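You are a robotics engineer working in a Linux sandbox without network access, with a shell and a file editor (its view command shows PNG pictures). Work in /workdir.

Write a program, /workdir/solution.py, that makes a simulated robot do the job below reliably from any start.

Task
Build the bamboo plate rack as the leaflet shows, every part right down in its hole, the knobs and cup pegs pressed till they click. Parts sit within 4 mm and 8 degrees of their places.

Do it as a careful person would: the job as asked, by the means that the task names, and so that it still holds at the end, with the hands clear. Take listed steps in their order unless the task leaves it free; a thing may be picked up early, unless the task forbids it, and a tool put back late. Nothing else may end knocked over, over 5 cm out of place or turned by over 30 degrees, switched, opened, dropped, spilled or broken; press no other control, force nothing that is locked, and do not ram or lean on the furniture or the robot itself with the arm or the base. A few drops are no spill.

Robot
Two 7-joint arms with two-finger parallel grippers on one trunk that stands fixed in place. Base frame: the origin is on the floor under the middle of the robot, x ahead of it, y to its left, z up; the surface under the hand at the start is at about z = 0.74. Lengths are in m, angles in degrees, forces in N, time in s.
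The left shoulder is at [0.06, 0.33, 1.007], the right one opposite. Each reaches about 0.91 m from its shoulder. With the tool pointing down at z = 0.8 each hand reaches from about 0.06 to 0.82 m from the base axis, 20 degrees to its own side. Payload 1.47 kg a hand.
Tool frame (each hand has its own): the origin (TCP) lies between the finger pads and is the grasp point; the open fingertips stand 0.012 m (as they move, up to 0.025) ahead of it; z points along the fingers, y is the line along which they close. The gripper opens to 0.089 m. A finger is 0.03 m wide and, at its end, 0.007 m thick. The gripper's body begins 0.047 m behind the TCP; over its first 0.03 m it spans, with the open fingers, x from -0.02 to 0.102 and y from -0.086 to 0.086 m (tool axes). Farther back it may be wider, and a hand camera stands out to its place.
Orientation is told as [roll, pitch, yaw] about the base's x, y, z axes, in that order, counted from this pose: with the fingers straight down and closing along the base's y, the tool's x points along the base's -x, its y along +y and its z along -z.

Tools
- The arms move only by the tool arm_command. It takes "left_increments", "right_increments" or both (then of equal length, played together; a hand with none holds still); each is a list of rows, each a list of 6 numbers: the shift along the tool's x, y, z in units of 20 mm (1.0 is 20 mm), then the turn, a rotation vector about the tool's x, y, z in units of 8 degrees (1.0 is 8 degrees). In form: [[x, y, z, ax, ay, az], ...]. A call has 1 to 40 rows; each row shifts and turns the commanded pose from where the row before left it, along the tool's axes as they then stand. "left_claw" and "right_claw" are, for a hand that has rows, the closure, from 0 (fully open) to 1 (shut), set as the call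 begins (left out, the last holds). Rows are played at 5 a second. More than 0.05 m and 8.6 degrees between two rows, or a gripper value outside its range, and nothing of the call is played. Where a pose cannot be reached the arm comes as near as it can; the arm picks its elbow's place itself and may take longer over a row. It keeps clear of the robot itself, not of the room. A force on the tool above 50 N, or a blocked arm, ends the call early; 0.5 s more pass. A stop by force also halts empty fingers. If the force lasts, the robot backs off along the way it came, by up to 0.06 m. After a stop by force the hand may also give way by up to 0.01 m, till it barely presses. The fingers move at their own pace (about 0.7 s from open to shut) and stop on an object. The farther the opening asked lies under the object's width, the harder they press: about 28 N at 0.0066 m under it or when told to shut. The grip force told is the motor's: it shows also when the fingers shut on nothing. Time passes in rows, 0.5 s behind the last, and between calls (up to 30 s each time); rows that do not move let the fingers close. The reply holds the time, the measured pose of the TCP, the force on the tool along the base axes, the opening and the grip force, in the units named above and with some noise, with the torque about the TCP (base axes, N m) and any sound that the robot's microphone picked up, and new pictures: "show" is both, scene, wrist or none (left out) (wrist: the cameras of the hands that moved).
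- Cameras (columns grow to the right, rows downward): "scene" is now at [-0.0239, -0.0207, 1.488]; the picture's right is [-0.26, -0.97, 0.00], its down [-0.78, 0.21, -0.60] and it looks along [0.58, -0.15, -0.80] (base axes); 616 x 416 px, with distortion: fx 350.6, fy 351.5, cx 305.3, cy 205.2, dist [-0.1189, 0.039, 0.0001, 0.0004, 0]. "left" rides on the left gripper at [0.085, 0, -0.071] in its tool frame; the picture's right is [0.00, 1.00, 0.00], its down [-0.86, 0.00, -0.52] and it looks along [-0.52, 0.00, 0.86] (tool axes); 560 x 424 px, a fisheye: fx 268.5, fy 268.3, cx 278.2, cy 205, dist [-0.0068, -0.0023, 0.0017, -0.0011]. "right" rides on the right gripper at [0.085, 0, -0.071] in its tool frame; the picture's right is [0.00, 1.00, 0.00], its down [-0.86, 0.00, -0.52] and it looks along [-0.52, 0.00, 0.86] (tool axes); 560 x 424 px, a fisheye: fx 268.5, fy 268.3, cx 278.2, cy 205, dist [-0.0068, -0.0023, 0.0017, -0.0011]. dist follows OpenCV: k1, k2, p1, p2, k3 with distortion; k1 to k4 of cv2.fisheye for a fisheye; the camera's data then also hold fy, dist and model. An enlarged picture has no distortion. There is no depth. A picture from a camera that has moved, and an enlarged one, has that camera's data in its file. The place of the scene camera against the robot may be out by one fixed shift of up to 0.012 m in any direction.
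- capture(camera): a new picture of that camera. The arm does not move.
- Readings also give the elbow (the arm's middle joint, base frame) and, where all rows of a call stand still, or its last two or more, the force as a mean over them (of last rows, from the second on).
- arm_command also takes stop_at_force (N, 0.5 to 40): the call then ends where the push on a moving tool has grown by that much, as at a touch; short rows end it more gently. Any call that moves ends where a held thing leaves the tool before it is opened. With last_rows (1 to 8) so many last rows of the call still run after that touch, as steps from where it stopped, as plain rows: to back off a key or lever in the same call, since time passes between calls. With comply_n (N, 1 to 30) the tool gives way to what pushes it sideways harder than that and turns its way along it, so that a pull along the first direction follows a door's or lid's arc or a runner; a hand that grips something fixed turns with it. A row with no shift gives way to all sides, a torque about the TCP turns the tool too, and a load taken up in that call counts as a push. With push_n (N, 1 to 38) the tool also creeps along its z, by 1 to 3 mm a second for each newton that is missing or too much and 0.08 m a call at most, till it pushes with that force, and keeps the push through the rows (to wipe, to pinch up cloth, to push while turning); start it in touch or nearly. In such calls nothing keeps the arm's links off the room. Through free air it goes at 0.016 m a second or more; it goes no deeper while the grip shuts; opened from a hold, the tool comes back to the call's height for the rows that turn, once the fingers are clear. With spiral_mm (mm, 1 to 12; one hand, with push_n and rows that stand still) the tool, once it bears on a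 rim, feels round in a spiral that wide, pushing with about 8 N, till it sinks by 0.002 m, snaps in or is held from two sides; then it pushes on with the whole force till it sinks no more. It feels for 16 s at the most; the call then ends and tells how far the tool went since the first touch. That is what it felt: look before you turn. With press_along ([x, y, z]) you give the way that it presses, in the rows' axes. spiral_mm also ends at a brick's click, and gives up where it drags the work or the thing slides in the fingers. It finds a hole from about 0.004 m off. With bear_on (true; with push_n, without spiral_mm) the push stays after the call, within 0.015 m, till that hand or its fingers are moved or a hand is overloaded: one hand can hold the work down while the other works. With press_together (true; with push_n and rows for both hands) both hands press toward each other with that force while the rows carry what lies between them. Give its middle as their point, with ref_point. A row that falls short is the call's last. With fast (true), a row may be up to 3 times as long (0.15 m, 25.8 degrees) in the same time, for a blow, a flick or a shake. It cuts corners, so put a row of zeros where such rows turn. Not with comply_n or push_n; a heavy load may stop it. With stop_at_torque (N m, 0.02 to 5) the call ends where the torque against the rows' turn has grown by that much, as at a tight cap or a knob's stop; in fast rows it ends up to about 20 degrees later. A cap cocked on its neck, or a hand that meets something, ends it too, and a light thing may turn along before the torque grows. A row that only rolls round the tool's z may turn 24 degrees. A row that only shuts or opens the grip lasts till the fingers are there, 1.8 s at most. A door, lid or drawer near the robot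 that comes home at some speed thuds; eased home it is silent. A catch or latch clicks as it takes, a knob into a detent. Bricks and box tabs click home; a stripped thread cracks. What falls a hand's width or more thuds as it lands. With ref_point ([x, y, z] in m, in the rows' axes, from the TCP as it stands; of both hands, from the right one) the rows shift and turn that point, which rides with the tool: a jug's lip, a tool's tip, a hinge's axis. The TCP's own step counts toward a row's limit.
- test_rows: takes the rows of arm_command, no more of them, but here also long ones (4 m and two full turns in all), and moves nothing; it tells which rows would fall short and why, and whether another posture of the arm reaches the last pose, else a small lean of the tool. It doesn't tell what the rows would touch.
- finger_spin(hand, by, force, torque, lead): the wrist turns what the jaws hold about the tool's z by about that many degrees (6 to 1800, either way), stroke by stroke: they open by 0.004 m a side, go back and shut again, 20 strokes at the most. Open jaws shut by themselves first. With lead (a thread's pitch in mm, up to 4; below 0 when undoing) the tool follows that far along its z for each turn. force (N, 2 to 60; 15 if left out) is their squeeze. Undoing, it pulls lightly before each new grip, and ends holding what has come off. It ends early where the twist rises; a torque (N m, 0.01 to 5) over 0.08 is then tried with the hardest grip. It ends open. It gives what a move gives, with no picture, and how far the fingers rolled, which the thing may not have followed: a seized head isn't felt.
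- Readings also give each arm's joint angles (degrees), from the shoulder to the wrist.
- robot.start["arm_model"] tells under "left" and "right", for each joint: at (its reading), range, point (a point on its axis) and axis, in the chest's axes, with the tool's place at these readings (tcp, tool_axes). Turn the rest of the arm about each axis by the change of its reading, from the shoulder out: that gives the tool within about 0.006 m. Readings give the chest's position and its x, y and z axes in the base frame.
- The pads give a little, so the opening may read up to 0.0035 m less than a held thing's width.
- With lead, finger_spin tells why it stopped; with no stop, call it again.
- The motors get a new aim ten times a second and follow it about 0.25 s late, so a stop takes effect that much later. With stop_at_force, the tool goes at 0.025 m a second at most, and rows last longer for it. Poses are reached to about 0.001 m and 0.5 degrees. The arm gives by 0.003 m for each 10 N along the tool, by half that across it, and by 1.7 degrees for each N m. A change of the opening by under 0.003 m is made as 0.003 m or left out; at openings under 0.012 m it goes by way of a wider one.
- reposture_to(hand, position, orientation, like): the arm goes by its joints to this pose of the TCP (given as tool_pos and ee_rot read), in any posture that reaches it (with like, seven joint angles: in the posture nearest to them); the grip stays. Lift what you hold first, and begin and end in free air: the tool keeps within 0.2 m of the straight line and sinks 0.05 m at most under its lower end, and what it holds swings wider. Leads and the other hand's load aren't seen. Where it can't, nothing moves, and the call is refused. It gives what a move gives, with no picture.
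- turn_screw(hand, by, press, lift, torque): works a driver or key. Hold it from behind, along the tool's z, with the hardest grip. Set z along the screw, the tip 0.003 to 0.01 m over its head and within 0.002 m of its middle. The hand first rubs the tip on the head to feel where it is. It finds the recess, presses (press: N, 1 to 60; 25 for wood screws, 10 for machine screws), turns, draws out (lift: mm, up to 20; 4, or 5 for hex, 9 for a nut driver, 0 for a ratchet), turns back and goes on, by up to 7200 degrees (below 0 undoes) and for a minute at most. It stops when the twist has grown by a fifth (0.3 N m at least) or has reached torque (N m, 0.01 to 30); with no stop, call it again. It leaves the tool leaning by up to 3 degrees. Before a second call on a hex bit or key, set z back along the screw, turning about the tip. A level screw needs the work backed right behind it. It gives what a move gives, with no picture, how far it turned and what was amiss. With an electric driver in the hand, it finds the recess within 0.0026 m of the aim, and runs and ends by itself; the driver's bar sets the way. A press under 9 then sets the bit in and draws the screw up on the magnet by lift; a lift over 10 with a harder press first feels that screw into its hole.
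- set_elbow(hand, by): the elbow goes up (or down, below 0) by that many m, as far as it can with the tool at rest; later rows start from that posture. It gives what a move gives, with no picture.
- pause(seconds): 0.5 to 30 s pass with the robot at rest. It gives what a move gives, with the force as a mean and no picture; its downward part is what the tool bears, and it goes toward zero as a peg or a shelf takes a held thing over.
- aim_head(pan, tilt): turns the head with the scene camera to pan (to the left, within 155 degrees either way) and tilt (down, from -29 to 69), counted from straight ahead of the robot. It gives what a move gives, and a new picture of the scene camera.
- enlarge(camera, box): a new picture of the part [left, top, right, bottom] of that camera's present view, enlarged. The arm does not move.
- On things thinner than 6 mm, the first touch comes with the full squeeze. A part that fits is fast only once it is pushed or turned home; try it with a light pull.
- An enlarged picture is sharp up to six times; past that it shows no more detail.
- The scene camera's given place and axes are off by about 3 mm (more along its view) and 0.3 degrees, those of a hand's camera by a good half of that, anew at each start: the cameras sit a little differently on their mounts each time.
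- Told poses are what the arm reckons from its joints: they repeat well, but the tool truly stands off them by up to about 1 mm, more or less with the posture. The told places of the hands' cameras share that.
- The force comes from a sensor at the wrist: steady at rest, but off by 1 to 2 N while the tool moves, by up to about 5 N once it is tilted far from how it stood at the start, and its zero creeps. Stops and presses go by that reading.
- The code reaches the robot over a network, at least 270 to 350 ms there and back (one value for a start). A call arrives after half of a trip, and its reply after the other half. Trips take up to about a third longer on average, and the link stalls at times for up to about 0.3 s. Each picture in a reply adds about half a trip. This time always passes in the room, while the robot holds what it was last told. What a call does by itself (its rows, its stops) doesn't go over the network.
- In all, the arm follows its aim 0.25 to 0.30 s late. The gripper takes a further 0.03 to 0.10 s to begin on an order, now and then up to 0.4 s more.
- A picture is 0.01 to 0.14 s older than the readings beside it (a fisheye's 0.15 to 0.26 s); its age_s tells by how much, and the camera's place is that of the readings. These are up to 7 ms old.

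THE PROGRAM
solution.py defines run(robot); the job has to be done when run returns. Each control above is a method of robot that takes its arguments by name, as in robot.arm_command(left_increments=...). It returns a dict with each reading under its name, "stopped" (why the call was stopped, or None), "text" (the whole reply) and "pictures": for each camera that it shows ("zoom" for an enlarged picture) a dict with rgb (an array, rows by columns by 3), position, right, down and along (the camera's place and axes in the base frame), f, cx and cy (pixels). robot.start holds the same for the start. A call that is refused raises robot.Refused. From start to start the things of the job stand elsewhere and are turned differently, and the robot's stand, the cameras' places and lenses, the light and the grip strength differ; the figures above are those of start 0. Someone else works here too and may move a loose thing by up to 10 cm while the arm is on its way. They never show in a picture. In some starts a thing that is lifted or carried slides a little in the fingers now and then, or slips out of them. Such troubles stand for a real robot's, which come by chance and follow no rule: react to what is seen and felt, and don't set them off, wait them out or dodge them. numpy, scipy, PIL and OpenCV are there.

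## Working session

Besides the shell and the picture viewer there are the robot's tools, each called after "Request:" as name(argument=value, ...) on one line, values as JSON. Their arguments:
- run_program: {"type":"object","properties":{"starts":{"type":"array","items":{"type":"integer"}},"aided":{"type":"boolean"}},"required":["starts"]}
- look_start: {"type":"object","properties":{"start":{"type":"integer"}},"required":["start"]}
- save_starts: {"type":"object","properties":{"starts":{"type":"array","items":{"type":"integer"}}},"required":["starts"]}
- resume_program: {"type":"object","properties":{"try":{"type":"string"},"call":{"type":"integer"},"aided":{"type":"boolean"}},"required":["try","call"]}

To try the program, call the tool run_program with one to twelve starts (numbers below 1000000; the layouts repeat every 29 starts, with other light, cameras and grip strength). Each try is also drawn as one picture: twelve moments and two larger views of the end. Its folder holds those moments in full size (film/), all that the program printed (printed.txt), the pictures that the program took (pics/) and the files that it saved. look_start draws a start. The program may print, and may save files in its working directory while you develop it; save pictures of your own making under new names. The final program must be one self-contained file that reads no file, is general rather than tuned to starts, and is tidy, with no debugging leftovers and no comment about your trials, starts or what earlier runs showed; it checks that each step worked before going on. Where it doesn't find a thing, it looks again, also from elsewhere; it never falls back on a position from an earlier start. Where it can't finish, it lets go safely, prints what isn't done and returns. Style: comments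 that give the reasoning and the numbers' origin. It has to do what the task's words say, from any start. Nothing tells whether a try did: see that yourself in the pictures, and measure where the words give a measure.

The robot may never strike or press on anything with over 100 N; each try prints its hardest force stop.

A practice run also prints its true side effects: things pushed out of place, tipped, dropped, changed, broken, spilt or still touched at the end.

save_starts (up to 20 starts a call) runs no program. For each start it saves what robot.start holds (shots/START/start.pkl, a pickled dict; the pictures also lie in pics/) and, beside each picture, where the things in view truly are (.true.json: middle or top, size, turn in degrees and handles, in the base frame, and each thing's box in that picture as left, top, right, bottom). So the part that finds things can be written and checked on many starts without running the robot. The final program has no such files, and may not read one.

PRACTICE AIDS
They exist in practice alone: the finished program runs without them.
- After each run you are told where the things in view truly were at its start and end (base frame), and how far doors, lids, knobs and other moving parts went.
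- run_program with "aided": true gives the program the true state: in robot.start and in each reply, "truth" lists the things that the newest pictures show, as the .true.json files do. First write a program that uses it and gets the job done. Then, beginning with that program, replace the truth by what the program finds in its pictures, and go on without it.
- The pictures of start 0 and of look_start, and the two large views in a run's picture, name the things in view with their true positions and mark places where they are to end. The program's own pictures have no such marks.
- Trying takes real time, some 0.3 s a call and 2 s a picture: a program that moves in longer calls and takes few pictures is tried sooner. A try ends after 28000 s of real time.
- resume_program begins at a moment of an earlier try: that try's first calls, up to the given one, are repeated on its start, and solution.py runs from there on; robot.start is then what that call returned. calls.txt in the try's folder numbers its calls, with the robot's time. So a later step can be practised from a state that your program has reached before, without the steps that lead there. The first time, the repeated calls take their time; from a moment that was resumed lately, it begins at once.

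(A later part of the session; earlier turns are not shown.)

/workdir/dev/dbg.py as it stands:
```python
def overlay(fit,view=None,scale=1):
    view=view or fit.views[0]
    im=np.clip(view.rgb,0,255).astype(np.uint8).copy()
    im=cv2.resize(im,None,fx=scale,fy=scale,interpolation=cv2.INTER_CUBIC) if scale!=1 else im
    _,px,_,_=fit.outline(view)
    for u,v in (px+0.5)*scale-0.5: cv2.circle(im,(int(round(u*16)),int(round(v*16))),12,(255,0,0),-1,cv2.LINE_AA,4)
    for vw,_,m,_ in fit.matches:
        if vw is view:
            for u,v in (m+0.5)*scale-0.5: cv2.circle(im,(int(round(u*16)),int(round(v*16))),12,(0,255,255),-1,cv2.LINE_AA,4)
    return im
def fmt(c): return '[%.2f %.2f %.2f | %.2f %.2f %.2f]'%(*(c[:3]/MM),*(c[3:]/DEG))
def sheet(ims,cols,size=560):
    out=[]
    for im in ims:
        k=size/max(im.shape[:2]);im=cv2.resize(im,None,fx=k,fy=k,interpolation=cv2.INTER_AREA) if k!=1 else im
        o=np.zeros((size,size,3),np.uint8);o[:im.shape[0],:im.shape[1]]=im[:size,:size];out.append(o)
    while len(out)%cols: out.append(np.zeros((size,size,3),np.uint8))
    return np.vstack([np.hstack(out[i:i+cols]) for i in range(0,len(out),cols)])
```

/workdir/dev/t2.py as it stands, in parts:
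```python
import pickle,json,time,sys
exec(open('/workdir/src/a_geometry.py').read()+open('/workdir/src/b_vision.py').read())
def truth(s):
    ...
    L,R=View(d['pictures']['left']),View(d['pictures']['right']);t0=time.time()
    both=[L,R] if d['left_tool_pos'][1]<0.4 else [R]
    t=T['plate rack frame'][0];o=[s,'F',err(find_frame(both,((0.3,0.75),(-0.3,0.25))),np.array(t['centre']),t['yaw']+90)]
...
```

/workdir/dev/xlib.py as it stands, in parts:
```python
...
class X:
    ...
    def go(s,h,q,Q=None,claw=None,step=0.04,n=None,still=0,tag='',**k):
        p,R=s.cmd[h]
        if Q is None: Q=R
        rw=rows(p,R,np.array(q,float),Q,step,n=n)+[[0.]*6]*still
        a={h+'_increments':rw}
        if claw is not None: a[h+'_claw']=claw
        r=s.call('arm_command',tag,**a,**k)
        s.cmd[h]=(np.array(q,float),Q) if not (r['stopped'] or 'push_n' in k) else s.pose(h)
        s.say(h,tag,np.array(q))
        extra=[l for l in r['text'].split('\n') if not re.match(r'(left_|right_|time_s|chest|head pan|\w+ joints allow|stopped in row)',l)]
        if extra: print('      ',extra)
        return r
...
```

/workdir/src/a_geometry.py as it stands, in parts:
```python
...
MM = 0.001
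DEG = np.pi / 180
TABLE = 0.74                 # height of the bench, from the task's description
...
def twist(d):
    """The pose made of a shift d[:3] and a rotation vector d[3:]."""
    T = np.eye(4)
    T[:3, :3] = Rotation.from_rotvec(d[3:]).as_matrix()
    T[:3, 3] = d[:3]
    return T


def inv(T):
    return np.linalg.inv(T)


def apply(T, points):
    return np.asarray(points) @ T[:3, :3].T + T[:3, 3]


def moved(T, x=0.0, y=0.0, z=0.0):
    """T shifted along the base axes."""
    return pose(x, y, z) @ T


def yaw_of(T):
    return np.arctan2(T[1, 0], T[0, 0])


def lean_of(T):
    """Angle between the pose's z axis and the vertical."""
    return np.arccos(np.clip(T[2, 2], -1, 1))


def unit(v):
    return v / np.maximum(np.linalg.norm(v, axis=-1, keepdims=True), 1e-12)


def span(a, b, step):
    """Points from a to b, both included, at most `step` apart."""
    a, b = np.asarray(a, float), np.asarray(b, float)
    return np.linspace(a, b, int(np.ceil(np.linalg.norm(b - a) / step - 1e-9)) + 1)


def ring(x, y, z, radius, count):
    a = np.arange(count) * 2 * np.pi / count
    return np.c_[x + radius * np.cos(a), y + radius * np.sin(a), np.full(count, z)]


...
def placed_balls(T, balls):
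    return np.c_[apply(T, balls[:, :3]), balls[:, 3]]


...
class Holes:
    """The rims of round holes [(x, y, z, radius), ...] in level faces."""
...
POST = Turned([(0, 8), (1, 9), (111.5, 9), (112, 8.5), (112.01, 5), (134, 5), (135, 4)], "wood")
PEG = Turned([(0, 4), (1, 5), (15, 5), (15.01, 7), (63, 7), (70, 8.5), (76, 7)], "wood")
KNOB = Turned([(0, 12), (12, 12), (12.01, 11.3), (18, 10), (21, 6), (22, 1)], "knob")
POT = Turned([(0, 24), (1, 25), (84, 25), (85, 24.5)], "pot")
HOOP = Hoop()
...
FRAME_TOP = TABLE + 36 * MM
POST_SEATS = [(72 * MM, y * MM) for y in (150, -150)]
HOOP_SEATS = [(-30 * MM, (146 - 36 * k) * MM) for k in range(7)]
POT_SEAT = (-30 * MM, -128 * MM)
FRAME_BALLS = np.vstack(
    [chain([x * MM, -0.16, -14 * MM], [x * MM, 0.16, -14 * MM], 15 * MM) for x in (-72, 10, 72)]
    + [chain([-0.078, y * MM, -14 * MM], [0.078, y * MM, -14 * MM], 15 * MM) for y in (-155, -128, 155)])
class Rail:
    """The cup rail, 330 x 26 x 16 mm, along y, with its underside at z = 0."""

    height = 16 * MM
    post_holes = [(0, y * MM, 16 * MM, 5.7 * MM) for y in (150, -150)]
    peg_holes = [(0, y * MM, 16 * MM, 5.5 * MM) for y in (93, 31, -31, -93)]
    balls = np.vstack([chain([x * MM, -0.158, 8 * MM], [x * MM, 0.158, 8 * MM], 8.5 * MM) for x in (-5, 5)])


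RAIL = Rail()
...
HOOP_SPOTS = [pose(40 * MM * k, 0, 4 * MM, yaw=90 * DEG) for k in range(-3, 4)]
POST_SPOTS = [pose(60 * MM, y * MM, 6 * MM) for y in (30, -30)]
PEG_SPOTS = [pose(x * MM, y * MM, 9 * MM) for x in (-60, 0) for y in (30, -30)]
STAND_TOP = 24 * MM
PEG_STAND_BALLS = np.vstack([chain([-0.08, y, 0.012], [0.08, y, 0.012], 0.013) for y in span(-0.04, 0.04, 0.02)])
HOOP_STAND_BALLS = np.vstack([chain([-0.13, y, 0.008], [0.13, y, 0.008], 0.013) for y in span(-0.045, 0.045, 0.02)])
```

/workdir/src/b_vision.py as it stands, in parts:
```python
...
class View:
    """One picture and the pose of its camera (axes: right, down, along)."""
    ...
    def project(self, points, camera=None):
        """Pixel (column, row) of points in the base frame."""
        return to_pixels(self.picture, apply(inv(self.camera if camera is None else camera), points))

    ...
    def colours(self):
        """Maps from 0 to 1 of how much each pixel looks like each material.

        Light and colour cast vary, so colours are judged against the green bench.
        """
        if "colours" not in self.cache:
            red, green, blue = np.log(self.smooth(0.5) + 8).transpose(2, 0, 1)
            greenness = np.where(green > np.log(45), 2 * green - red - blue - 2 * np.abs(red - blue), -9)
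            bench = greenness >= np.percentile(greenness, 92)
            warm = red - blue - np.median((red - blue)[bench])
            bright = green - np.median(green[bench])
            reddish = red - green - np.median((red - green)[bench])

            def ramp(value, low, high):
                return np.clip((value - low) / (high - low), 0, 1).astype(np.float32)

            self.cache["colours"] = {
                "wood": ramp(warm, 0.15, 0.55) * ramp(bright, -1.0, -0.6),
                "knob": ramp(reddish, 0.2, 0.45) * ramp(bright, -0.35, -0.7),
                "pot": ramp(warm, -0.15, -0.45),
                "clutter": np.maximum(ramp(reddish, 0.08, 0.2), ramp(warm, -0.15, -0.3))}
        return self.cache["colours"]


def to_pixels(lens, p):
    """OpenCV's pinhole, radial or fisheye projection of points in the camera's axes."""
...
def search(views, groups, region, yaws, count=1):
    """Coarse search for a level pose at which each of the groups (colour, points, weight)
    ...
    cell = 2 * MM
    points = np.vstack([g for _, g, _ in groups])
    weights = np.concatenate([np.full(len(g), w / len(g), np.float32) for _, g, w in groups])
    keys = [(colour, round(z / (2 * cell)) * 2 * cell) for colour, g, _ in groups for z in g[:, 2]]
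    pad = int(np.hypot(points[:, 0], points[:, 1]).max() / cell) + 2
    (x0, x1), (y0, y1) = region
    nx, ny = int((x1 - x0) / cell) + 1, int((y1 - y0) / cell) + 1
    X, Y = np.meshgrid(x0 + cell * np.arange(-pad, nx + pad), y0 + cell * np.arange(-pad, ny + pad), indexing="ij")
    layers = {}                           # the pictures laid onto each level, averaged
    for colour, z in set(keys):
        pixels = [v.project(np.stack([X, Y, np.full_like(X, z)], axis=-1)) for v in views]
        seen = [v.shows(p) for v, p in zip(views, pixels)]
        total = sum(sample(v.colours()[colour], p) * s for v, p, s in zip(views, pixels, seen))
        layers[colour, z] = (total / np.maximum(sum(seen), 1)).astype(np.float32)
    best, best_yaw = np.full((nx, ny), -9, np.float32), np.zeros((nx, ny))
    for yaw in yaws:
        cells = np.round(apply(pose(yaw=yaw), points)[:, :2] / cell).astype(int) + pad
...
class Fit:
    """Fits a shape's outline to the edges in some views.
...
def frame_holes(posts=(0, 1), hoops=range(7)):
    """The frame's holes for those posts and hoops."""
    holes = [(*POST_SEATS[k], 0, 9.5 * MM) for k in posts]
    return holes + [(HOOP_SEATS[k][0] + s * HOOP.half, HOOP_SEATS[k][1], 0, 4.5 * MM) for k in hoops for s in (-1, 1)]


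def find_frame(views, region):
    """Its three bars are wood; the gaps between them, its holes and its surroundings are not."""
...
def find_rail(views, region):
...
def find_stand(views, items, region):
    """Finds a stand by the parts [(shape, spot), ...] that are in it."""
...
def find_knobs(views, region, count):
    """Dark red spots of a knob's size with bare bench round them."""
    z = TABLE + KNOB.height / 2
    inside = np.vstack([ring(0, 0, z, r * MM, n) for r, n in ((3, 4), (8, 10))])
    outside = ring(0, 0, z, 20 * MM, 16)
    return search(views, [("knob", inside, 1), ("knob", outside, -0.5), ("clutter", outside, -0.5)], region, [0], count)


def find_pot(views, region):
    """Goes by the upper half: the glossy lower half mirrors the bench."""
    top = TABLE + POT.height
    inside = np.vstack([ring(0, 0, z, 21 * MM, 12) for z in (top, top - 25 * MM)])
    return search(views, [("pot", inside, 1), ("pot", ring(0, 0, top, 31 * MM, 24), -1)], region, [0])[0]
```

```bash
cd /workdir && cat > src/c_hand.py <<'E'


# ----------------------------------------------------------------------------
# The hands
# ----------------------------------------------------------------------------

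WIDE_OPEN = 88.7 * MM
STILL = [0.0] * 6


def tool(x=0.0, y=0.0, z=0.0, yaw=0.0, tilt=0.0, roll=0.0):
    """A tool pose. With all angles 0 the fingers point down and the camera is on the
    robot's side of them; tilt points the fingers away from the camera."""
    return pose(x, y, z, yaw, -tilt, roll) @ np.diag([-1.0, 1, -1, 1])


def fingertip(opening):
    """How far the fingertips stand ahead of the TCP: they swing on links, from 12 mm when
    wide open to 24.5 mm when nearly shut."""
    return 24.5 * MM - 12.5 * MM * ((opening - 8 * MM) / (WIDE_OPEN - 8 * MM)) ** 2


def hand_boxes(opening):
    """The hand as boxes (low and high corner) in the tool frame, measured in side views."""
    half, tip = opening / 2 / MM, fingertip(opening) / MM
    finger = [((-16, half, tip - 14), (16, half + 8, tip)),
              ((-16, half, tip - 44), (16, half + 14, tip - 14)),
              ((-14, half, -42), (14, half + 32, -18)),                 # knuckle
              ((-14, 0, -80), (14, min(half + 52, 90), -38))]           # links
    mirrored = [((a[0], -b[1], a[2]), (b[0], -a[1], b[2])) for a, b in finger]
    body = [((-24, -53, -65), (31, 53, -47)), ((-38, -53, -160), (38, 53, -65)),
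            ((72, -15, -103), (112, 15, -66)),                          # camera
            ((-58, -15, -135), (90, 15, -85)),                          # its strut, and a block behind
            ((-60, -60, -300), (60, 60, -160))]                         # wrist
    return np.array(finger + mirrored + body) * MM


def box_gaps(boxes, points):
    """Distance of each point from the nearest box."""
    outside = np.maximum(np.maximum(boxes[:, 0] - points[:, None], points[:, None] - boxes[:, 1]), 0)
    return np.sqrt((outside ** 2).sum(axis=2).min(axis=1))


def clearance(T, opening, balls, load=None):
    """The least gap, up to 30 mm, between the balls and a hand at T with the balls `load` in it."""
    local = apply(inv(T), balls[:, :3])
    near = (np.abs(local - [0.02, 0, -0.13]) < [0.13, 0.13, 0.2]).all(axis=1)
    gap = np.min(box_gaps(hand_boxes(opening), local[near]) - balls[near, 3], initial=30 * MM)
    if load is not None:
        near = ((local > load[:, :3].min(axis=0) - 0.07) & (local < load[:, :3].max(axis=0) + 0.07)).all(axis=1)
        apart = np.linalg.norm(local[near, None] - load[:, :3], axis=2) - balls[near, 3:] - load[:, 3]
        gap = np.min(apart, initial=gap)
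    return gap


def lowest(T, opening):
    """Height of the lowest corner of a hand at T."""
    return T[2, 3] + (hand_boxes(opening) * T[2, :3]).min(axis=1).sum(axis=1).min()


class Hand:
    """One arm with its gripper and camera.

    The robot takes steps from the pose it was last told, so that pose is tracked in `aim`.
    """

    def __init__(self, robot, side):
        self.robot, self.side, self.reply = robot, side, robot.start
        self.sign = 1 if side == "left" else -1
        self.shoulder = np.array([0.06, 0.33 * self.sign, 1.007])
        self.aim = self.now
        self.lens = {k: v for k, v in robot.start["pictures"][side].items() if k != "rgb"}
        self.mount = inv(self.now) @ View(robot.start["pictures"][side]).told
        self.correction = np.eye(4)       # of the camera's told pose; see Job.calibrate
        self.claw = 0.0
        self.load = None                  # the part that is held ...
        self.held = None                  # ... and its pose in the tool frame

    @property
    def now(self):
        roll, pitch, yaw = np.array(self.reply[self.side + "_ee_rot"]) * DEG
        return tool(*self.reply[self.side + "_tool_pos"], yaw, -pitch, roll)

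    @property
    def opening(self):
        return self.reply[self.side + "_width"]

    def wrist(self, T):
        """From the shoulder to the middle of the wrist, which lies 247 mm behind the TCP and
        76 mm off the tool's axis, toward the shoulder (from the arm model)."""
        back = T[:3, 3] - 0.247 * T[:3, 2] - self.shoulder
        return back - 0.076 * unit(back - T[:3, 2] * (back @ T[:3, 2]))

    def stance(self, T):
        """T as (x, y, z, lean about x, lean about y, yaw), and how far the last joint is wound.

        That joint's two stops meet where the camera points at the shoulder, so the yaw
        is counted on from there; between such stances the hand never turns through a stop.
        """
        turn = Rotation.from_matrix((T @ inv(tool()))[:3, :3])
        _, _, z, w = turn.as_quat()
        yaw = 2 * np.arctan2(z, w)
        lean = (turn * Rotation.from_rotvec([0, 0, -yaw])).as_rotvec()
        bearing = np.arctan2(*self.wrist(T)[1::-1])
        wind = (yaw - bearing) % (2 * np.pi)
        return np.r_[T[:3, 3], lean[:2], bearing + wind], wind

    def way(self, start, goal, step, turn=7.5 * DEG):
        """Poses on the straight way from start to goal, at most `step` and `turn` apart."""
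        a, b = self.stance(start)[0], self.stance(goal)[0]
        if Rotation.from_matrix((inv(start) @ goal)[:3, :3]).magnitude() < 10 * DEG:
            b[5] = a[5] + (b[5] - a[5] + np.pi) % (2 * np.pi) - np.pi      # a small turn stays small
        count = max(np.linalg.norm((b - a)[:3]) / step, np.linalg.norm((b - a)[3:]) / turn, 1e-3)
        return [twist([*s[:5], 0]) @ tool(yaw=s[5]) for s in np.linspace(a, b, int(np.ceil(count)) + 1)[1:]]

    def rows(self, goals, step, turn=7.5 * DEG):
        """The robot's rows (units of 20 mm and 8 degrees) from `aim` through the goals."""
        poses = [self.aim]
        for goal in goals:
            poses += self.way(poses[-1], goal, step, turn)
        steps = [inv(a) @ b for a, b in zip(poses, poses[1:])]
        return [np.r_[s[:3, 3] / 0.02, Rotation.from_matrix(s[:3, :3]).as_rotvec() / (8 * DEG)].tolist() for s in steps]

    def play(self, rows, **options):
        self.reply = self.robot.arm_command(**{self.side + "_increments": rows, self.side + "_claw": self.claw}, **options)
        return self.reply["stopped"]

    def can_reach(self, *goals):
        rows = self.rows(goals, 0.3, 60 * DEG)
        return "fall short" not in self.robot.test_rows(**{self.side + "_increments": rows})["text"]

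    def move(self, *goals, step=40 * MM, settle=0):
        """Through free air. Two rows to settle bring the arm to rest for a picture."""
        rows = self.rows(goals, step) + [STILL] * settle
        for k in range(0, len(rows), 40):
            if self.play(rows[k:k + 40]):
                self.aim = self.now
                raise Trouble(f"the {self.side} hand was stopped: {self.reply['stopped']}")
        # The arm lands within about 0.3 mm, at random. What is left over, visit after visit,
        # is an error in `aim`, so a share of it is taken over.
        miss = inv(goals[-1]) @ self.now
        miss = np.r_[miss[:3, 3], Rotation.from_matrix(miss[:3, :3]).as_rotvec()]
        self.aim = goals[-1] @ twist(miss * 0.25 * (settle > 0))
        if np.linalg.norm(miss[:3]) > 5 * MM or np.linalg.norm(miss[3:]) > 3 * DEG:
            self.aim = self.now
            raise Trouble(f"the {self.side} hand fell short of its goal")

    def feel(self, goal, force, step=2 * MM):
        """Straight toward goal till the push has grown by `force`; tells whether it did.

        The arm stops 0.25 s late and gives 0.3 mm a newton: at 2 mm a row that adds 8 N.
        """
        start, rows = self.aim, self.rows([goal], step)
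        touched = any(self.play(rows[k:k + 40], stop_at_force=force) for k in range(0, len(rows), 40))
        self.aim = goal
        if touched:                       # the aim then stays on the line, level with the tool
            along = unit(goal[:3, 3] - start[:3, 3])
            self.aim = moved(goal, *along * ((self.now[:3, 3] - goal[:3, 3]) @ along))
        return touched

    def set_opening(self, opening):
        """Takes effect with the next move."""
        self.claw = float(np.clip(1 - opening / WIDE_OPEN, 0, 1))

    def grip(self, opening):
        self.set_opening(opening)
        self.play([STILL] * 3)

    def reposture(self, goal):
        """Into the posture with the elbow up and over the hand, whatever the start was."""
        roll, pitch, yaw = Rotation.from_matrix((goal @ inv(tool()))[:3, :3]).as_euler("xyz", degrees=True)
        self.reply = self.robot.reposture_to(hand=self.side, position=goal[:3, 3].tolist(),
                                             orientation=[roll, pitch, yaw], like=[0, -20, 0, 120, 0, 80, -140])
        self.aim = goal

    def look(self):
        return View(self.robot.capture(camera=self.side)["pictures"][self.side], self.correction)

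    def zoom(self, points):
        """An enlarged picture that takes in the points, as far as the camera sees them."""
        pixels = to_pixels(self.lens, apply(inv(self.now @ self.mount @ self.correction), points))
        size = np.array([560, 424])
        low, high = np.clip(pixels.min(axis=0), 0, size), np.clip(pixels.max(axis=0), 0, size)
        half = int(np.clip((high - low).max() / 2 + 8, 45, 150))
        u, v = np.clip((low + high) / 2, half, size - half).astype(int).tolist()
        reply = self.robot.enlarge(camera=self.side, box=[u - half, v - half, u + half, v + half])
        return View(reply["pictures"]["zoom"], self.correction)


class Trouble(Exception):
    """A step went wrong in a way that calls for a fresh look."""
E
cat > src/d_job.py <<'E'


# ----------------------------------------------------------------------------
# The parts, and how each is taken
# ----------------------------------------------------------------------------

class Kind:
    """What is known of a kind of part.

    width: between the pads.  grips: tool poses in the part's frame.  turns: the turns about its
    z that leave it alike.  depth: how far it goes into its seat.  hover: height of its foot over
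    the seat's rim for the last look.  clicks: whether it has to be pressed home.
    """

    def __init__(self, name, shape, width, grips, turns, depth, hover, clicks=False):
        self.name, self.shape, self.width, self.grips = name, shape, width * MM, grips
        self.turns = [pose(yaw=a * DEG) for a in turns]
        self.depth, self.hover, self.clicks = depth * MM, hover * MM, clicks
        self.loose_grip = self.width + 18 * MM       # room for 9 mm of error on either side


def upright_grips(lowest_corner, width, tilts, yaw=0):
    """Grips from above that keep the pads' lowest corner that many mm over the part's foot."""
    tip = fingertip(width * MM)
    return [tool(z=lowest_corner * MM + tip * np.cos(t) + 16 * MM * abs(np.sin(t)), yaw=yaw * DEG, tilt=t)
            for t in np.array(tilts) * DEG]


ANY_TURN = range(0, 360, 15)
POSTS = Kind("post", POST, 18, upright_grips(74, 18, (0, 8, 15, 22, 30)), ANY_TURN, 18, 20)
PEGS = Kind("cup peg", PEG, 14, upright_grips(20, 14, (0, 8, 15, 22, 30)), ANY_TURN, 15, 18, clicks=True)
KNOBS = Kind("knob", KNOB, 24, upright_grips(2.5, 24, (0, 8, 15, 22, 30)), ANY_TURN, 7, 25, clicks=True)
POTS = Kind("pot", POT, 50, upright_grips(55, 50, (0, 10, 20)), ANY_TURN, 18, 25)
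RAILS = Kind("cup rail", RAIL, 26, upright_grips(3, 26, (0, 8, 15, -8), yaw=90), (0, 180), 23, 12)
# A hoop's round bar may be taken at any roll; it lies 9 mm behind the fingertips.
HOOPS = Kind("hoop", HOOP, 8, [tool(z=HOOP.bar, tilt=t * DEG, roll=r * DEG) @ pose(z=-15 * MM)
                               for r in (-20, -12, 12, 20) for t in (0, 10, -10)], (0, 180), 18, 15)


class Thing:
    """Something on the bench. It may sit on another thing, and then moves with that."""

    def __init__(self, balls, local, parent=None, kind=None, sunk=0.0):
        self.balls, self.local, self.parent, self.kind = balls, local, parent, kind
        self.sunk = sunk                  # how deep it stands in a hole
        self.seated = False

    @property
    def pose(self):
        return self.local if self.parent is None else self.parent.pose @ self.local

    @pose.setter
    def pose(self, T):
        self.local = T if self.parent is None else inv(self.parent.pose) @ T


def new_part(kind, local, parent=None, sunk=0.0):
    return Thing(kind.shape.balls, local, parent, kind, sunk)


def leaflet_wall(thing, half_width):
    """The leaflet must not be touched. It is 0.3 m high, leans back by 14 degrees and may
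    begin right behind the thing, so a wall of balls is put there."""
    balls = placed_balls(thing.pose, thing.balls)
    foot = pose((balls[:, 0] + balls[:, 3]).max() + 8 * MM, thing.pose[1, 3], TABLE, pitch=14 * DEG)
    lattice = [[20 * MM, y, z, 20 * MM] for y in span(-half_width, half_width, 0.02) for z in span(0.02, 0.28, 0.02)]
    return Thing(np.array(lattice), foot)


def level(T, z):
    return pose(T[0, 3], T[1, 3], z, yaw_of(T))


# ----------------------------------------------------------------------------
# The job
# ----------------------------------------------------------------------------

BENCH = ((0.2, 0.85), (-0.7, 0.55))       # the part of the bench that the arms reach
LOOKOUT = 1.08                            # height of the TCP for wide looks and at rest


class Job:
    def __init__(self, robot):
        self.left, self.right = self.hands = Hand(robot, "left"), Hand(robot, "right")
        self.things = []
        self.frame = self.rail = None

    # ---- where things are ----

    def obstacles(self, *skip):
        skip += tuple(hand.load for hand in self.hands)
        return np.vstack([np.zeros((0, 4))] + [placed_balls(t.pose, t.balls) for t in self.things if t not in skip])

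    def hider(self, hand, *skip, floor=0.0):
        """What the hand's camera can't see: behind the hand, behind other things, under `floor`."""
        balls, to_tool = self.obstacles(*skip), inv(hand.now)
        if hand.load is not None and hand.load not in skip:
            balls = np.vstack([balls, placed_balls(hand.now @ hand.held, hand.load.balls)])
        boxes = hand_boxes(hand.opening)[:10] + np.array([[-MM], [MM]])

        def hidden(eye, points):
            ends = np.vstack([points, eye])
            near = balls[box_gaps(np.array([[ends.min(axis=0), ends.max(axis=0)]]), balls[:, :3]) < balls[:, 3]]
            rays, centres = unit(points - eye), near[:, :3] - eye
            ahead = np.minimum(rays @ centres.T, np.linalg.norm(points - eye, axis=1)[:, None])
            behind_ball = ((centres ** 2).sum(axis=1) + ahead * (ahead - 2 * rays @ centres.T) < near[:, 3] ** 2)
            start = apply(to_tool, eye)
            share = (boxes - start) / (apply(to_tool, points) - start + 1e-9)[:, None, None]
            enter, leave = share.min(axis=2).max(axis=2), share.max(axis=2).min(axis=2)
            return behind_ball.any(axis=1) | ((enter < leave) & (enter < 1)).any(axis=1) | (points[:, 2] < floor)

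        return hidden

    def facing(self, hand, x, y, z, wind=30 * DEG):
        """Fingers down, the camera toward the shoulder but `wind` short of the last joint's stop."""
        return tool(x, y, z, np.arctan2(y - hand.shoulder[1], x - hand.shoulder[0]) + hand.sign * wind)

    def rest(self, hand):
        return self.facing(hand, 0.36, 0.44 * hand.sign, LOOKOUT)

    def wide_views(self, hand, spots):
        views = []
        for x, y in spots:
            self.travel(hand, self.facing(hand, x, y, LOOKOUT), WIDE_OPEN)
            views.append(hand.look())
        return views

    def survey(self):
        for hand in self.hands:
            hand.reposture(self.rest(hand))
        left = self.wide_views(self.left, [(0.38, 0.36), (0.42, 0.1)])
        right = self.wide_views(self.right, [(0.36, -0.46), (0.42, -0.22)])
        score, T = find_frame(left[1:] + right[1:], BENCH)
        print(f"frame {score:.2f}")
        self.frame = Thing(FRAME_BALLS, T)
        self.things += [self.frame, leaflet_wall(self.frame, 0.3)]
        score, T = find_rail(left[1:] + right[1:], BENCH)
        print(f"rail {score:.2f}")
        self.rail = new_part(RAILS, T)
        self.things.append(self.rail)
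        for views, balls, items in ((left, HOOP_STAND_BALLS, [(HOOPS, s) for s in HOOP_SPOTS]),
                                    (right, PEG_STAND_BALLS, [(POSTS, s) for s in POST_SPOTS] + [(PEGS, s) for s in PEG_SPOTS])):
            score, T = find_stand(views, [(kind.shape, spot) for kind, spot in items], BENCH)
            print(f"stand {score:.2f}")
            stand = Thing(balls, T)
            self.things += [stand] + [new_part(kind, spot, stand, STAND_TOP - spot[2, 3]) for kind, spot in items]
        self.things.append(leaflet_wall(stand, 0.1))
        for score, T in find_knobs(right, BENCH, 2):
            print(f"knob {score:.2f}")
            self.things.append(new_part(KNOBS, T))
        score, T = find_pot(right, BENCH)
        print(f"pot {score:.2f}")
        self.things.append(new_part(POTS, T))

    def calibrate(self, hand):
        """A camera sits up to 3 mm off its told place, and the holes have 0.5 mm of play. So the
        frame's holes are seen from three sides, and one pose of the frame and one correction
        of the camera are fitted to all three pictures."""
        holes, matches = Holes(frame_holes()), []
        centre = self.frame.pose[:3, 3]
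        toward = unit(centre[:2] - hand.shoulder[:2])
        spot = hand.shoulder[:2] + toward * min(np.linalg.norm(centre[:2] - hand.shoulder[:2]) - 0.04, 0.6)
        for wind, z in ((30, 0.97), (120, 0.97), (210, 1.0)):
            self.travel(hand, self.facing(hand, *spot, z, wind * DEG), WIDE_OPEN)
            view = hand.zoom(apply(self.frame.pose, holes.points))
            fit = Fit([view], holes, self.frame.pose, (5 * MM, 5 * MM, 3 * MM, 0.5 * DEG, 0.5 * DEG, 3 * DEG),
                      {0: 12 * MM, 1: 12 * MM, 5: 3 * DEG}, hidden=self.hider(hand, self.frame))
            if fit.support < 0.6:
                raise Trouble("the frame isn't where it was")
            matches += fit.matches
            self.frame.pose = level(fit.pose, FRAME_TOP)

        def errors(x):
            frame, residuals = self.frame.pose @ pose(x[0], x[1], 0, x[2]), []
            for (view, points, pixels, across), slip in zip(matches, x[9:].reshape(-1, 6)):
                seen = view.project(apply(frame, points), view.told @ twist(x[3:9]) @ twist(slip))
                residuals.append(((seen - pixels) * across).sum(axis=1) / 0.6)
            # The mount errs by about 2 mm and 0.2 degrees, the arm by 0.3 mm from pose to pose.
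            prior = [2 * MM] * 3 + [0.2 * DEG] * 3 + ([0.3 * MM] * 3 + [0.04 * DEG] * 3) * len(matches)
            return np.concatenate(residuals + [x[3:] / prior])

        x = least_squares(errors, np.zeros(9 + 6 * len(matches)), x_scale=MM).x
        hand.correction = twist(x[3:9])
        self.frame.pose = self.frame.pose @ pose(x[0], x[1], 0, x[2])

    # ---- moving ----

    def travel(self, hand, goal, opening=None):
        """Up, across and down by the lowest way that is clear, drawn back from the leaflet if need be."""
        balls = self.obstacles()
        load = None if hand.load is None else placed_balls(hand.held, hand.load.balls[::2])
        if load is None and opening is not None:
            hand.set_opening(opening)
        widest = hand.opening if load is not None else max(hand.opening, opening or 0)
        ends = hand.aim, goal
        needed = min([14 * MM] + [0.7 * clearance(T, widest, balls, load) for T in ends])
        best = None
        for height in span(min(T[2, 3] for T in ends), 1.16, 15 * MM):
            for back in (0, 0.06, 0.12):
                a, b = [moved(T, z=max(height - T[2, 3], 0)) for T in ends]
                middle = hand.way(a, b, 0.02)
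                goals = [a, moved(middle[len(middle) // 2], x=-back), b] if back else [a, b]
                poses = [T for p, q in zip(goals, goals[1:]) for T in hand.way(p, q, 15 * MM)]
                if max(np.linalg.norm(hand.wrist(T)) for T in poses) > 0.645:
                    continue
                gap = min(clearance(T, widest, balls, load) for T in poses)
                if best is None or gap > best[0]:
                    best = gap, goals
                if gap >= needed:
                    break
            if best and best[0] >= needed:
                break
        if best is None or best[0] < min(needed, 2 * MM):
            raise Trouble(f"the {hand.side} hand has no clear way")
        # The arm rounds corners by about the length of a row; a row of rest keeps them sharp.
        a, *between, b = best[1]
        goals = ([a, a] if a[2, 3] > hand.aim[2, 3] else []) + between + ([b, b] if b[2, 3] > goal[2, 3] else [])
        hand.move(*goals, goal, settle=2)

    def make_room_for(self, hand):
        other = self.left if hand is self.right else self.right
        if np.linalg.norm(other.aim[:3, 3] - self.rest(other)[:3, 3]) > 0.02:
            self.travel(other, self.rest(other))

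    def strain(self, hand, T, rise, opening, balls):
        """How awkward it is for the hand to come down by `rise` to T; inf if it can't."""
        stretch = max(np.linalg.norm(hand.wrist(moved(T, z=z))) for z in (0, rise))
        wind = hand.stance(T)[1]
        slack = min(wind, 2 * np.pi - wind)
        if stretch > 0.642 or slack < 4 * DEG or lowest(T, opening) < TABLE + 1.5 * MM:
            return np.inf
        gap = min(clearance(moved(T, z=z), opening, balls) for z in (0, 20 * MM, 45 * MM))
        if gap < MM:
            return np.inf
        return (4 * max(1 - gap / (15 * MM), 0) ** 2 + max((stretch - 0.61) / 0.025, 0) ** 2
                + 2 * max(1 - slack / (30 * DEG), 0) ** 2 + (lean_of(T @ inv(tool())) / (30 * DEG)) ** 2
                + 0.3 * (slack / np.pi) ** 2)

    def plan(self, part, parent, seat):
        """The easiest (hand, grip, turn at the part, turn at the seat) that the arm can reach."""
        kind, options = part.kind, []
        at_part, at_seat = self.obstacles(part), self.obstacles(part, parent)
        for hand in self.hands:
            for grip in kind.grips:
                takes = [self.strain(hand, part.pose @ turn @ grip, self.rise(part, grip), kind.loose_grip, at_part)
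                         for turn in kind.turns]
                if min(takes) == np.inf:
                    continue
                puts = [self.strain(hand, parent.pose @ seat @ turn @ grip, kind.depth + kind.hover,
                                    kind.width + 10 * MM, at_seat) for turn in kind.turns]
                options += [(takes[i] + puts[j], hand, grip, kind.turns[i], kind.turns[j])
                            for i in np.argsort(takes)[:2] for j in np.argsort(puts)[:2]]
        return sorted([o for o in options if o[0] < np.inf], key=lambda o: o[0])

    def rise(self, part, grip):
        """How far over its grip the hand waits, so that the fingertips clear the part by 12 mm."""
        top = placed_balls(part.pose, part.balls)[:, 2:].sum(axis=1).max()
        return max(top + 12 * MM - lowest(part.pose @ grip, part.kind.loose_grip), 30 * MM)

    # ---- one part ----

    def outline_of(self, kind, free=None):
        return Holes(RAIL.post_holes + RAIL.peg_holes) if kind is RAILS else kind.shape

    def sight(self, hand, part, reach):
        """Fits the part, as it stands on the bench or in its stand, in an enlarged picture."""
        balls = placed_balls(part.pose, part.balls)
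        view = hand.zoom(np.vstack([balls[:, :3] + s * (balls[:, 3:] + reach) for s in np.r_[np.eye(3), -np.eye(3)]]))
        turns = len(part.kind.turns) == 2
        return Fit([view], self.outline_of(part.kind), part.pose,
                   (5 * MM, 5 * MM, 0.3 * MM, 0.4 * DEG, 0.4 * DEG, 4 * DEG * turns),
                   {0: reach, 1: reach, **({5: 5 * DEG} if turns else {})},
                   hidden=self.hider(hand, part, part.parent, floor=part.pose[2, 3] + part.sunk + MM * (part.sunk > 0) - 5 * MM * (part.sunk == 0)))

    def take(self, hand, part, grip, turn):
        kind, rise = part.kind, self.rise(part, grip)
        self.travel(hand, moved(part.pose @ turn @ grip, z=rise), kind.loose_grip)
        fit = self.sight(hand, part, 12 * MM)
        if fit.support < 0.5:
            raise Trouble(f"the {kind.name} isn't where it was")
        if part.parent is not None:       # the stand is where its parts are
            part.parent.pose = level(fit.pose @ inv(part.local), TABLE)
        part.pose = fit.pose
        goal = part.pose @ turn @ grip
        hand.move(moved(goal, z=rise - 8 * MM), step=10 * MM)
        if hand.feel(goal, 5, step=5 * MM):
            hand.move(moved(goal, z=rise), step=10 * MM)
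            raise Trouble(f"the fingers met something on their way to the {kind.name}")
        before = hand.now
        hand.grip(0)
        if not self.holds(hand, kind):
            hand.grip(kind.loose_grip)
            hand.move(moved(goal, z=rise), step=10 * MM)
            raise Trouble(f"the fingers missed the {kind.name}")
        # The pads centre the part between them; along them it stays where it stood.
        offset = (inv(before) @ goal)[:3, 3] * [1, 0, 1]
        hand.load, hand.held = part, pose(*offset) @ inv(grip)
        hand.move(moved(hand.aim, z=part.sunk + 15 * MM), step=6 * MM, settle=2)
        self.fit_in_hand(hand, hand.zoom(apply(hand.now @ hand.held, part.balls[:, :3])))

    def holds(self, hand, kind):
        return kind.width - 4.5 * MM < hand.opening < kind.width + 3.5 * MM

    def fit_in_hand(self, hand, view):
        part, kind = hand.load, hand.load.kind
        fit = Fit([view], self.outline_of(kind), hand.now @ hand.held,
                  (0.5 * MM, 0.5 * MM, 0.5 * MM, 1 * DEG, 0.4 * DEG, 0.4 * DEG), axes=hand.now @ pose(z=10 * MM),
                  hidden=self.hider(hand, part))
        hand.held = inv(hand.now) @ fit.pose
        return fit

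    def put(self, hand, parent, seat, turn):
        part, kind = hand.load, hand.load.kind

        def goal(height=0.0):
            return moved(parent.pose @ seat @ turn @ inv(hand.held), z=height)

        self.travel(hand, goal(kind.depth + kind.hover))
        target = parent.pose @ seat
        rim = apply(target, ring(0, 0, kind.depth, 0.05, 8))
        holes = Holes(frame_holes() + [(*POT_SEAT, 0, 26 * MM)] if parent is self.frame else RAIL.post_holes + RAIL.peg_holes)
        if kind is RAILS:
            rim = apply(parent.pose, [[0.01, 0.08, 0], [0.01, -0.08, 0], [-0.07, 0, 0]])
        view = hand.zoom(np.vstack([rim, apply(hand.now @ hand.held, part.balls[:, :3])]))
        self.fit_in_hand(hand, view)
        fit = Fit([view], holes, level(parent.pose, parent.pose[2, 3]), (3 * MM, 3 * MM, 0.4 * MM, 0.1 * DEG, 0.1 * DEG, 0.5 * DEG),
                  {0: 5 * MM, 1: 5 * MM}, axes=pose(*rim.mean(axis=0)), hidden=self.hider(hand, parent, self.frame))
        if fit.support < 0.5:
            raise Trouble("the rack isn't where it was")
        parent.pose = fit.pose
        hand.move(goal(kind.depth + 4 * MM), step=6 * MM, settle=1)
        hand.feel(goal(-6 * MM), 4)
        gap = hand.now[2, 3] - goal()[2, 3]
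        print(f"{kind.name}: {gap / MM:.1f} mm over its seat")
        if gap > kind.depth - 2 * MM and not kind.clicks:
            raise Trouble("on the rim")
        if kind.clicks:
            hand.feel(moved(hand.aim, z=-gap - 12 * MM), 25, step=MM)
            gap = hand.now[2, 3] - goal()[2, 3]
            print(f"{kind.name}: pressed, {gap / MM:.1f} mm over its seat")
        part.parent, part.sunk = parent, kind.depth
        part.pose = hand.now @ hand.held
        hand.load = None
        hand.grip(kind.width + 10 * MM)
        hand.move(moved(hand.aim, z=self.rise(part, inv(hand.held))), step=12 * MM, settle=2)
        balls = placed_balls(part.pose, part.balls)
        view = hand.zoom(np.vstack([balls[:, :3] + s * (balls[:, 3:] + 5 * MM) for s in np.r_[np.eye(3), -np.eye(3)]]))
        fit = Fit([view], self.outline_of(kind), parent.pose @ seat @ turn, (0.5 * MM, 0.5 * MM, 5 * MM, 1 * DEG, 1 * DEG, 0.3 * DEG), {2: 10 * MM},
                  hidden=self.hider(hand, part, parent, self.frame, floor=target[2, 3] + (kind.depth if kind not in (RAILS, KNOBS) else -0.01)))
        part.local, part.seated = seat, True

    def steps(self):
        """The leaflet's steps 2 to 7 as (kind, what it goes on, its pose there)."""
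        x = POST_SEATS[0][0]
        return ([(POSTS, self.frame, pose(*s, -POSTS.depth)) for s in POST_SEATS]
                + [(RAILS, self.frame, pose(x, 0, 112 * MM - POSTS.depth))]
                + [(KNOBS, self.rail, pose(*h[:3])) for h in RAIL.post_holes]
                + [(PEGS, self.rail, pose(h[0], h[1], h[2] - PEGS.depth)) for h in RAIL.peg_holes]
                + [(HOOPS, self.frame, pose(*s, -HOOPS.depth)) for s in HOOP_SEATS[::-1]]
                + [(POTS, self.frame, pose(*POT_SEAT, -POTS.depth))])

    def choose(self, kind, parent, seat):
        parts = sorted([t for t in self.things if t.kind is kind and not t.seated], key=lambda t: t.pose[0, 3])
        options = sorted([(*o, part) for part in parts[:2] for o in self.plan(part, parent, seat)], key=lambda o: o[0])
        for cost, hand, grip, turn, seat_turn, part in options[:12]:
            self.make_room_for(hand)
            take, put = part.pose @ turn @ grip, parent.pose @ seat @ seat_turn @ grip
            above = moved(take, z=self.rise(part, grip))
            if hand.can_reach(above, take, above, moved(put, z=kind.depth + kind.hover), put):
                return hand, part, grip, turn, seat_turn
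        raise Trouble(f"no hand reaches a {kind.name} and its seat")

    def step(self, kind, parent, seat):
        hand, part, grip, turn, seat_turn = self.choose(kind, parent, seat)
        self.take(hand, part, grip, turn)
        self.put(hand, parent, seat, seat_turn)

    def prepare(self):
        self.survey()
        for hand in self.hands[::-1]:
            self.make_room_for(hand)
            self.calibrate(hand)
E
cat > dev/t6.py <<'E'
# offline planner check on the saved layouts
import pickle,json,time,sys
exec(''.join(open('/workdir/src/'+f).read() for f in ('a_geometry.py','b_vision.py','c_hand.py','d_job.py')))
def truth(s):
    T={}
    for c in ['scene','left','right']:
        for t in json.load(open(f'/workdir/shots/{s}/pics/000_{c}.true.json'))['things']: T[(t['name'],tuple(t['centre']))]=t
    o={}
    for t in T.values(): o.setdefault(t['name'],[]).append(t)
    return o
class R: pass
def world(s):
    r=R();r.start=pickle.load(open(f'/workdir/shots/{s}/start.pkl','rb'));T=truth(s);j=Job(r)
    t=T['plate rack frame'][0];j.frame=Thing(FRAME_BALLS,pose(*t['centre'][:2],FRAME_TOP,(t['yaw']+90)*DEG));j.things+=[j.frame,leaflet_wall(j.frame,0.3)]
    t=T['cup rail'][0];j.rail=new_part(RAILS,pose(*t['centre'][:2],TABLE,(t['yaw']+90)*DEG));j.things.append(j.rail)
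    t=T['plate hoop'];st=Thing(HOOP_STAND_BALLS,pose(*np.mean([h['centre'] for h in t],0)[:2],TABLE,t[0]['yaw']*DEG));j.things+=[st]+[new_part(HOOPS,p,st,STAND_TOP-p[2,3]) for p in HOOP_SPOTS]
    t=T['rack post'];a=(T['cup peg'][0]['yaw']+90)*DEG;st=Thing(PEG_STAND_BALLS,pose(*np.mean([h['centre'] for h in t],0)[:2],TABLE,a)@pose(-0.06));j.things+=[st,leaflet_wall(st,0.1)]+[new_part(k,p,st,STAND_TOP-p[2,3]) for k,P in((POSTS,POST_SPOTS),(PEGS,PEG_SPOTS)) for p in P]
    j.things+=[new_part(KNOBS,pose(*k['centre'][:2],TABLE)) for k in T['post knob']]+[new_part(POTS,pose(*T['spoon pot'][0]['centre'][:2],TABLE))]
    return j
if __name__=='__main__':
  for s in map(int,sys.argv[1:]):
    j=world(s);o=[];t0=time.time()
    for kind,parent,seat in j.steps():
        parts=sorted([t for t in j.things if t.kind is kind and not t.seated],key=lambda t:t.pose[0,3])
        ops=sorted([(*o_,p) for p in parts[:2] for o_ in j.plan(p,parent,seat)],key=lambda o:o[0])
        if not ops: o.append(kind.name[-4:]+':NONE');part=parts[0]
        else:
            c,h,g,a,b,part=ops[0];A=part.pose@a@g;B=parent.pose@seat@b@g
            o.append('%s:%s%.1f l%d w%d/%d g%d/%d'%(kind.name[-4:],h.side[0],c,round(lean_of(g@inv(tool()))/DEG),h.stance(A)[1]/DEG,h.stance(B)[1]/DEG,clearance(A,kind.loose_grip,j.obstacles(part))/MM,clearance(B,kind.width+.01,j.obstacles(part,parent))/MM))
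        part.parent,part.local,part.seated=parent,seat,True
    print(s,'%.0fs'%(time.time()-t0),' | '.join(o))
E
python3 dev/t6.py 0 7 13 19
```

```text
0 4s post:r0.8 l15 w43/320 g11/30 | post:NONE | rail:l0.6 l8 w332/308 g14/10 | knob:r0.2 l0 w34/323 g27/11 | knob:r0.5 l0 w28/36 g11/11 |  peg:r1.5 l8 w307/29 g6/18 |  peg:r1.5 l8 w299/35 g6/26 |  peg:r1.5 l8 w306/41 g6/24 |  peg:r1.5 l8 w299/32 g6/17 | hoop:l0.5 l12 w104/48 g13/30 | hoop:r0.6 l12 w23/328 g13/12 | hoop:r0.5 l12 w26/324 g13/12 | hoop:r0.5 l12 w29/321 g13/12 | hoop:r0.5 l12 w32/318 g13/12 | hoop:NONE | hoop:NONE | pot:r0.3 l10 w323/50 g30/14
7 4s post:r2.2 l30 w38/328 g14/27 | post:r0.0 l0 w326/323 g27/30 | rail:l0.3 l8 w299/291 g21/15 | knob:l0.2 l0 w324/326 g26/11 | knob:r0.3 l0 w303/323 g16/11 |  peg:l1.9 l15 w337/328 g6/19 |  peg:r1.8 l15 w49/27 g6/26 |  peg:r1.5 l8 w42/30 g6/28 |  peg:r1.5 l8 w48/35 g6/23 | hoop:l0.4 l12 w87/29 g13/30 | hoop:l0.6 l12 w88/26 g13/12 | hoop:l0.6 l12 w88/22 g13/12 | hoop:l0.8 l12 w88/19 g13/12 | hoop:l1.0 l12 w88/15 g13/12 | hoop:l0.9 l12 w89/192 g13/11 | hoop:l0.8 l12 w88/188 g30/12 | pot:r0.2 l10 w32/34 g30/14
13 4s post:r1.2 l22 w47/328 g15/28 | post:r0.0 l0 w35/322 g19/30 | rail:r0.1 l0 w49/55 g18/27 | knob:l0.2 l0 w29/326 g30/11 | knob:r0.3 l0 w295/322 g18/11 |  peg:r1.9 l15 w54/332 g6/19 |  peg:r1.5 l8 w59/40 g6/30 |  peg:r1.5 l8 w52/29 g6/28 |  peg:r1.5 l8 w59/34 g6/23 | hoop:r0.4 l12 w43/321 g13/30 | hoop:r0.5 l12 w46/318 g13/12 | hoop:l0.7 l12 w114/22 g13/12 | hoop:l0.8 l12 w112/18 g13/12 | hoop:l1.0 l12 w110/15 g13/12 | hoop:l0.9 l12 w289/191 g13/11 | hoop:l1.3 l20 w289/184 g18/12 | pot:r0.3 l10 w38/34 g30/14
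19 4s post:r0.5 l15 w310/331 g17/30 | post:r0.0 l0 w322/327 g23/19 | rail:l0.0 l0 w324/304 g30/22 | knob:l0.2 l0 w329/35 g25/11 | knob:r0.2 l0 w32/327 g30/11 |  peg:r1.6 l8 w306/320 g6/19 |  peg:r1.5 l8 w296/28 g6/28 |  peg:r1.5 l8 w305/33 g6/28 |  peg:r1.5 l8 w297/39 g6/23 | hoop:l0.4 l12 w276/50 g13/30 | hoop:l0.5 l12 w95/39 g13/12 | hoop:l0.5 l12 w94/35 g13/12 | hoop:l0.5 l12 w94/31 g13/12 | hoop:l0.5 l12 w94/27 g13/12 | hoop:l0.6 l12 w93/23 g13/12 | hoop:NONE | pot:r0.3 l10 w329/39 g30/14
```

```bash
cd /workdir && python3 - <<'E'
p='src/b_vision.py';s=open(p).read()
s=s.replace('''                "clutter":''','''                "paper": ramp(reddish, 0.08, 0.18) * ramp(warm, 0.55, 0.35) * ramp(bright, -0.6, -0.3),
                "clutter":''')
s+='''

def find_leaflet(views, region):
    """The sheet's lowest strip is white, with green bench before it and beside it."""
    def line(x, z, y0, y1):
        return span([x + z * np.tan(LEAFLET_LEAN), y0, TABLE + z], [x + z * np.tan(LEAFLET_LEAN), y1, TABLE + z], 0.02)

    sheet = np.vstack([line(0, z, -0.2, 0.2) for z in (5 * MM, 12 * MM)])
    ends = np.vstack([line(0, z, y, y + 0.015) for z in (10 * MM, 25 * MM) for y in (-0.23, 0.215)])
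    groups = [("paper", sheet, 1), ("paper", line(-6 * MM, 0, -0.2, 0.2), -1), ("paper", ends, -0.5)]
    return search(views, groups, region, span(-6 * DEG, 6 * DEG, 1.5 * DEG))[0]
'''
open(p,'w').write(s)
p='src/a_geometry.py';s=open(p).read()
s+='''
# The leaflet stands on the bench, 0.41 m wide and 0.3 m high, and leans back; origin: the middle
# of its foot. Its balls begin 3 mm before it and end 15 mm beside it, as it is found less exactly.
LEAFLET_LEAN = 14 * DEG
LEAFLET_BALLS = placed_balls(pose(pitch=LEAFLET_LEAN), np.array(
    [[0.017, y, z, 0.02] for y in span(-0.2, 0.2, 0.02) for z in span(0.02, 0.29, 0.02)]))
'''
open(p,'w').write(s)
E
cat > dev/t7.py <<'E'
import pickle,json,time,sys
exec(open('/workdir/src/a_geometry.py').read()+open('/workdir/src/b_vision.py').read()+open('/workdir/dev/dbg.py').read())
ims=[];out={}
for s in range(20):
    d=pickle.load(open(f'/workdir/shots/{s}/start.pkl','rb'))
    T=json.load(open(f'/workdir/shots/{s}/pics/000_scene.true.json'))['things']
    F=[t for t in T if t['name']=='plate rack frame'][0];c=F['centre']
    V=[View(d['pictures'][k]) for k in(('left','right') if d['left_tool_pos'][1]<0.4 else ('right',))]
    sc,P=find_leaflet(V,((c[0]+0.09,c[0]+0.26),(c[1]-0.2,c[1]+0.1)));out[s]=P
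    print(s,'%.2f'%sc,np.round(P[:2,3]-c[:2],3),round(yaw_of(P)/DEG,1))
    v=View(d['pictures']['scene']);im=v.rgb.astype(np.uint8).copy()
    q=v.project(apply(P@pose(pitch=14*DEG),[[0,-.205,0],[0,.205,0],[0,.205,.3],[0,-.205,.3]]));cv2.polylines(im,[np.round(q).astype(np.int32)],True,(255,0,0),1)
    u,w=q.mean(0).astype(int);ims.append(im[max(w-120,0):max(w-120,0)+280,max(u-140,0):u+140])
pickle.dump(out,open('/workdir/dev/leaflets.pkl','wb'))
cv2.imwrite('/workdir/v/a.png',sheet(ims,5,280)[...,::-1])
E
python3 dev/t7.py
```

```text
0 0.44 [ 0.168 -0.156] -3.0
1 0.52 [ 0.152 -0.068] 1.5
2 0.40 [ 0.116 -0.056] 0.0
3 0.36 [ 0.248 -0.056] -3.0
4 0.38 [ 0.16  -0.082] 0.0
5 0.60 [ 0.134 -0.064] 0.0
6 0.32 [ 0.218 -0.172] -1.5
7 0.44 [ 0.138 -0.072] 0.0
8 0.39 [ 0.154 -0.15 ] 1.5
9 0.47 [ 0.12  -0.092] 0.0
10 0.32 [ 0.128 -0.052] -1.5
11 0.42 [ 0.13 -0.01] 0.0
12 0.44 [ 0.124 -0.104] 0.0
13 0.36 [ 0.214 -0.124] 1.5
14 0.58 [ 0.144 -0.04 ] 0.0
15 0.55 [ 0.162 -0.1  ] -1.5
16 0.57 [ 0.146 -0.098] 0.0
17 0.39 [ 0.146 -0.098] 0.0
18 0.45 [ 0.116 -0.058] 0.0
19 0.22 [ 0.124 -0.066] -1.5
```

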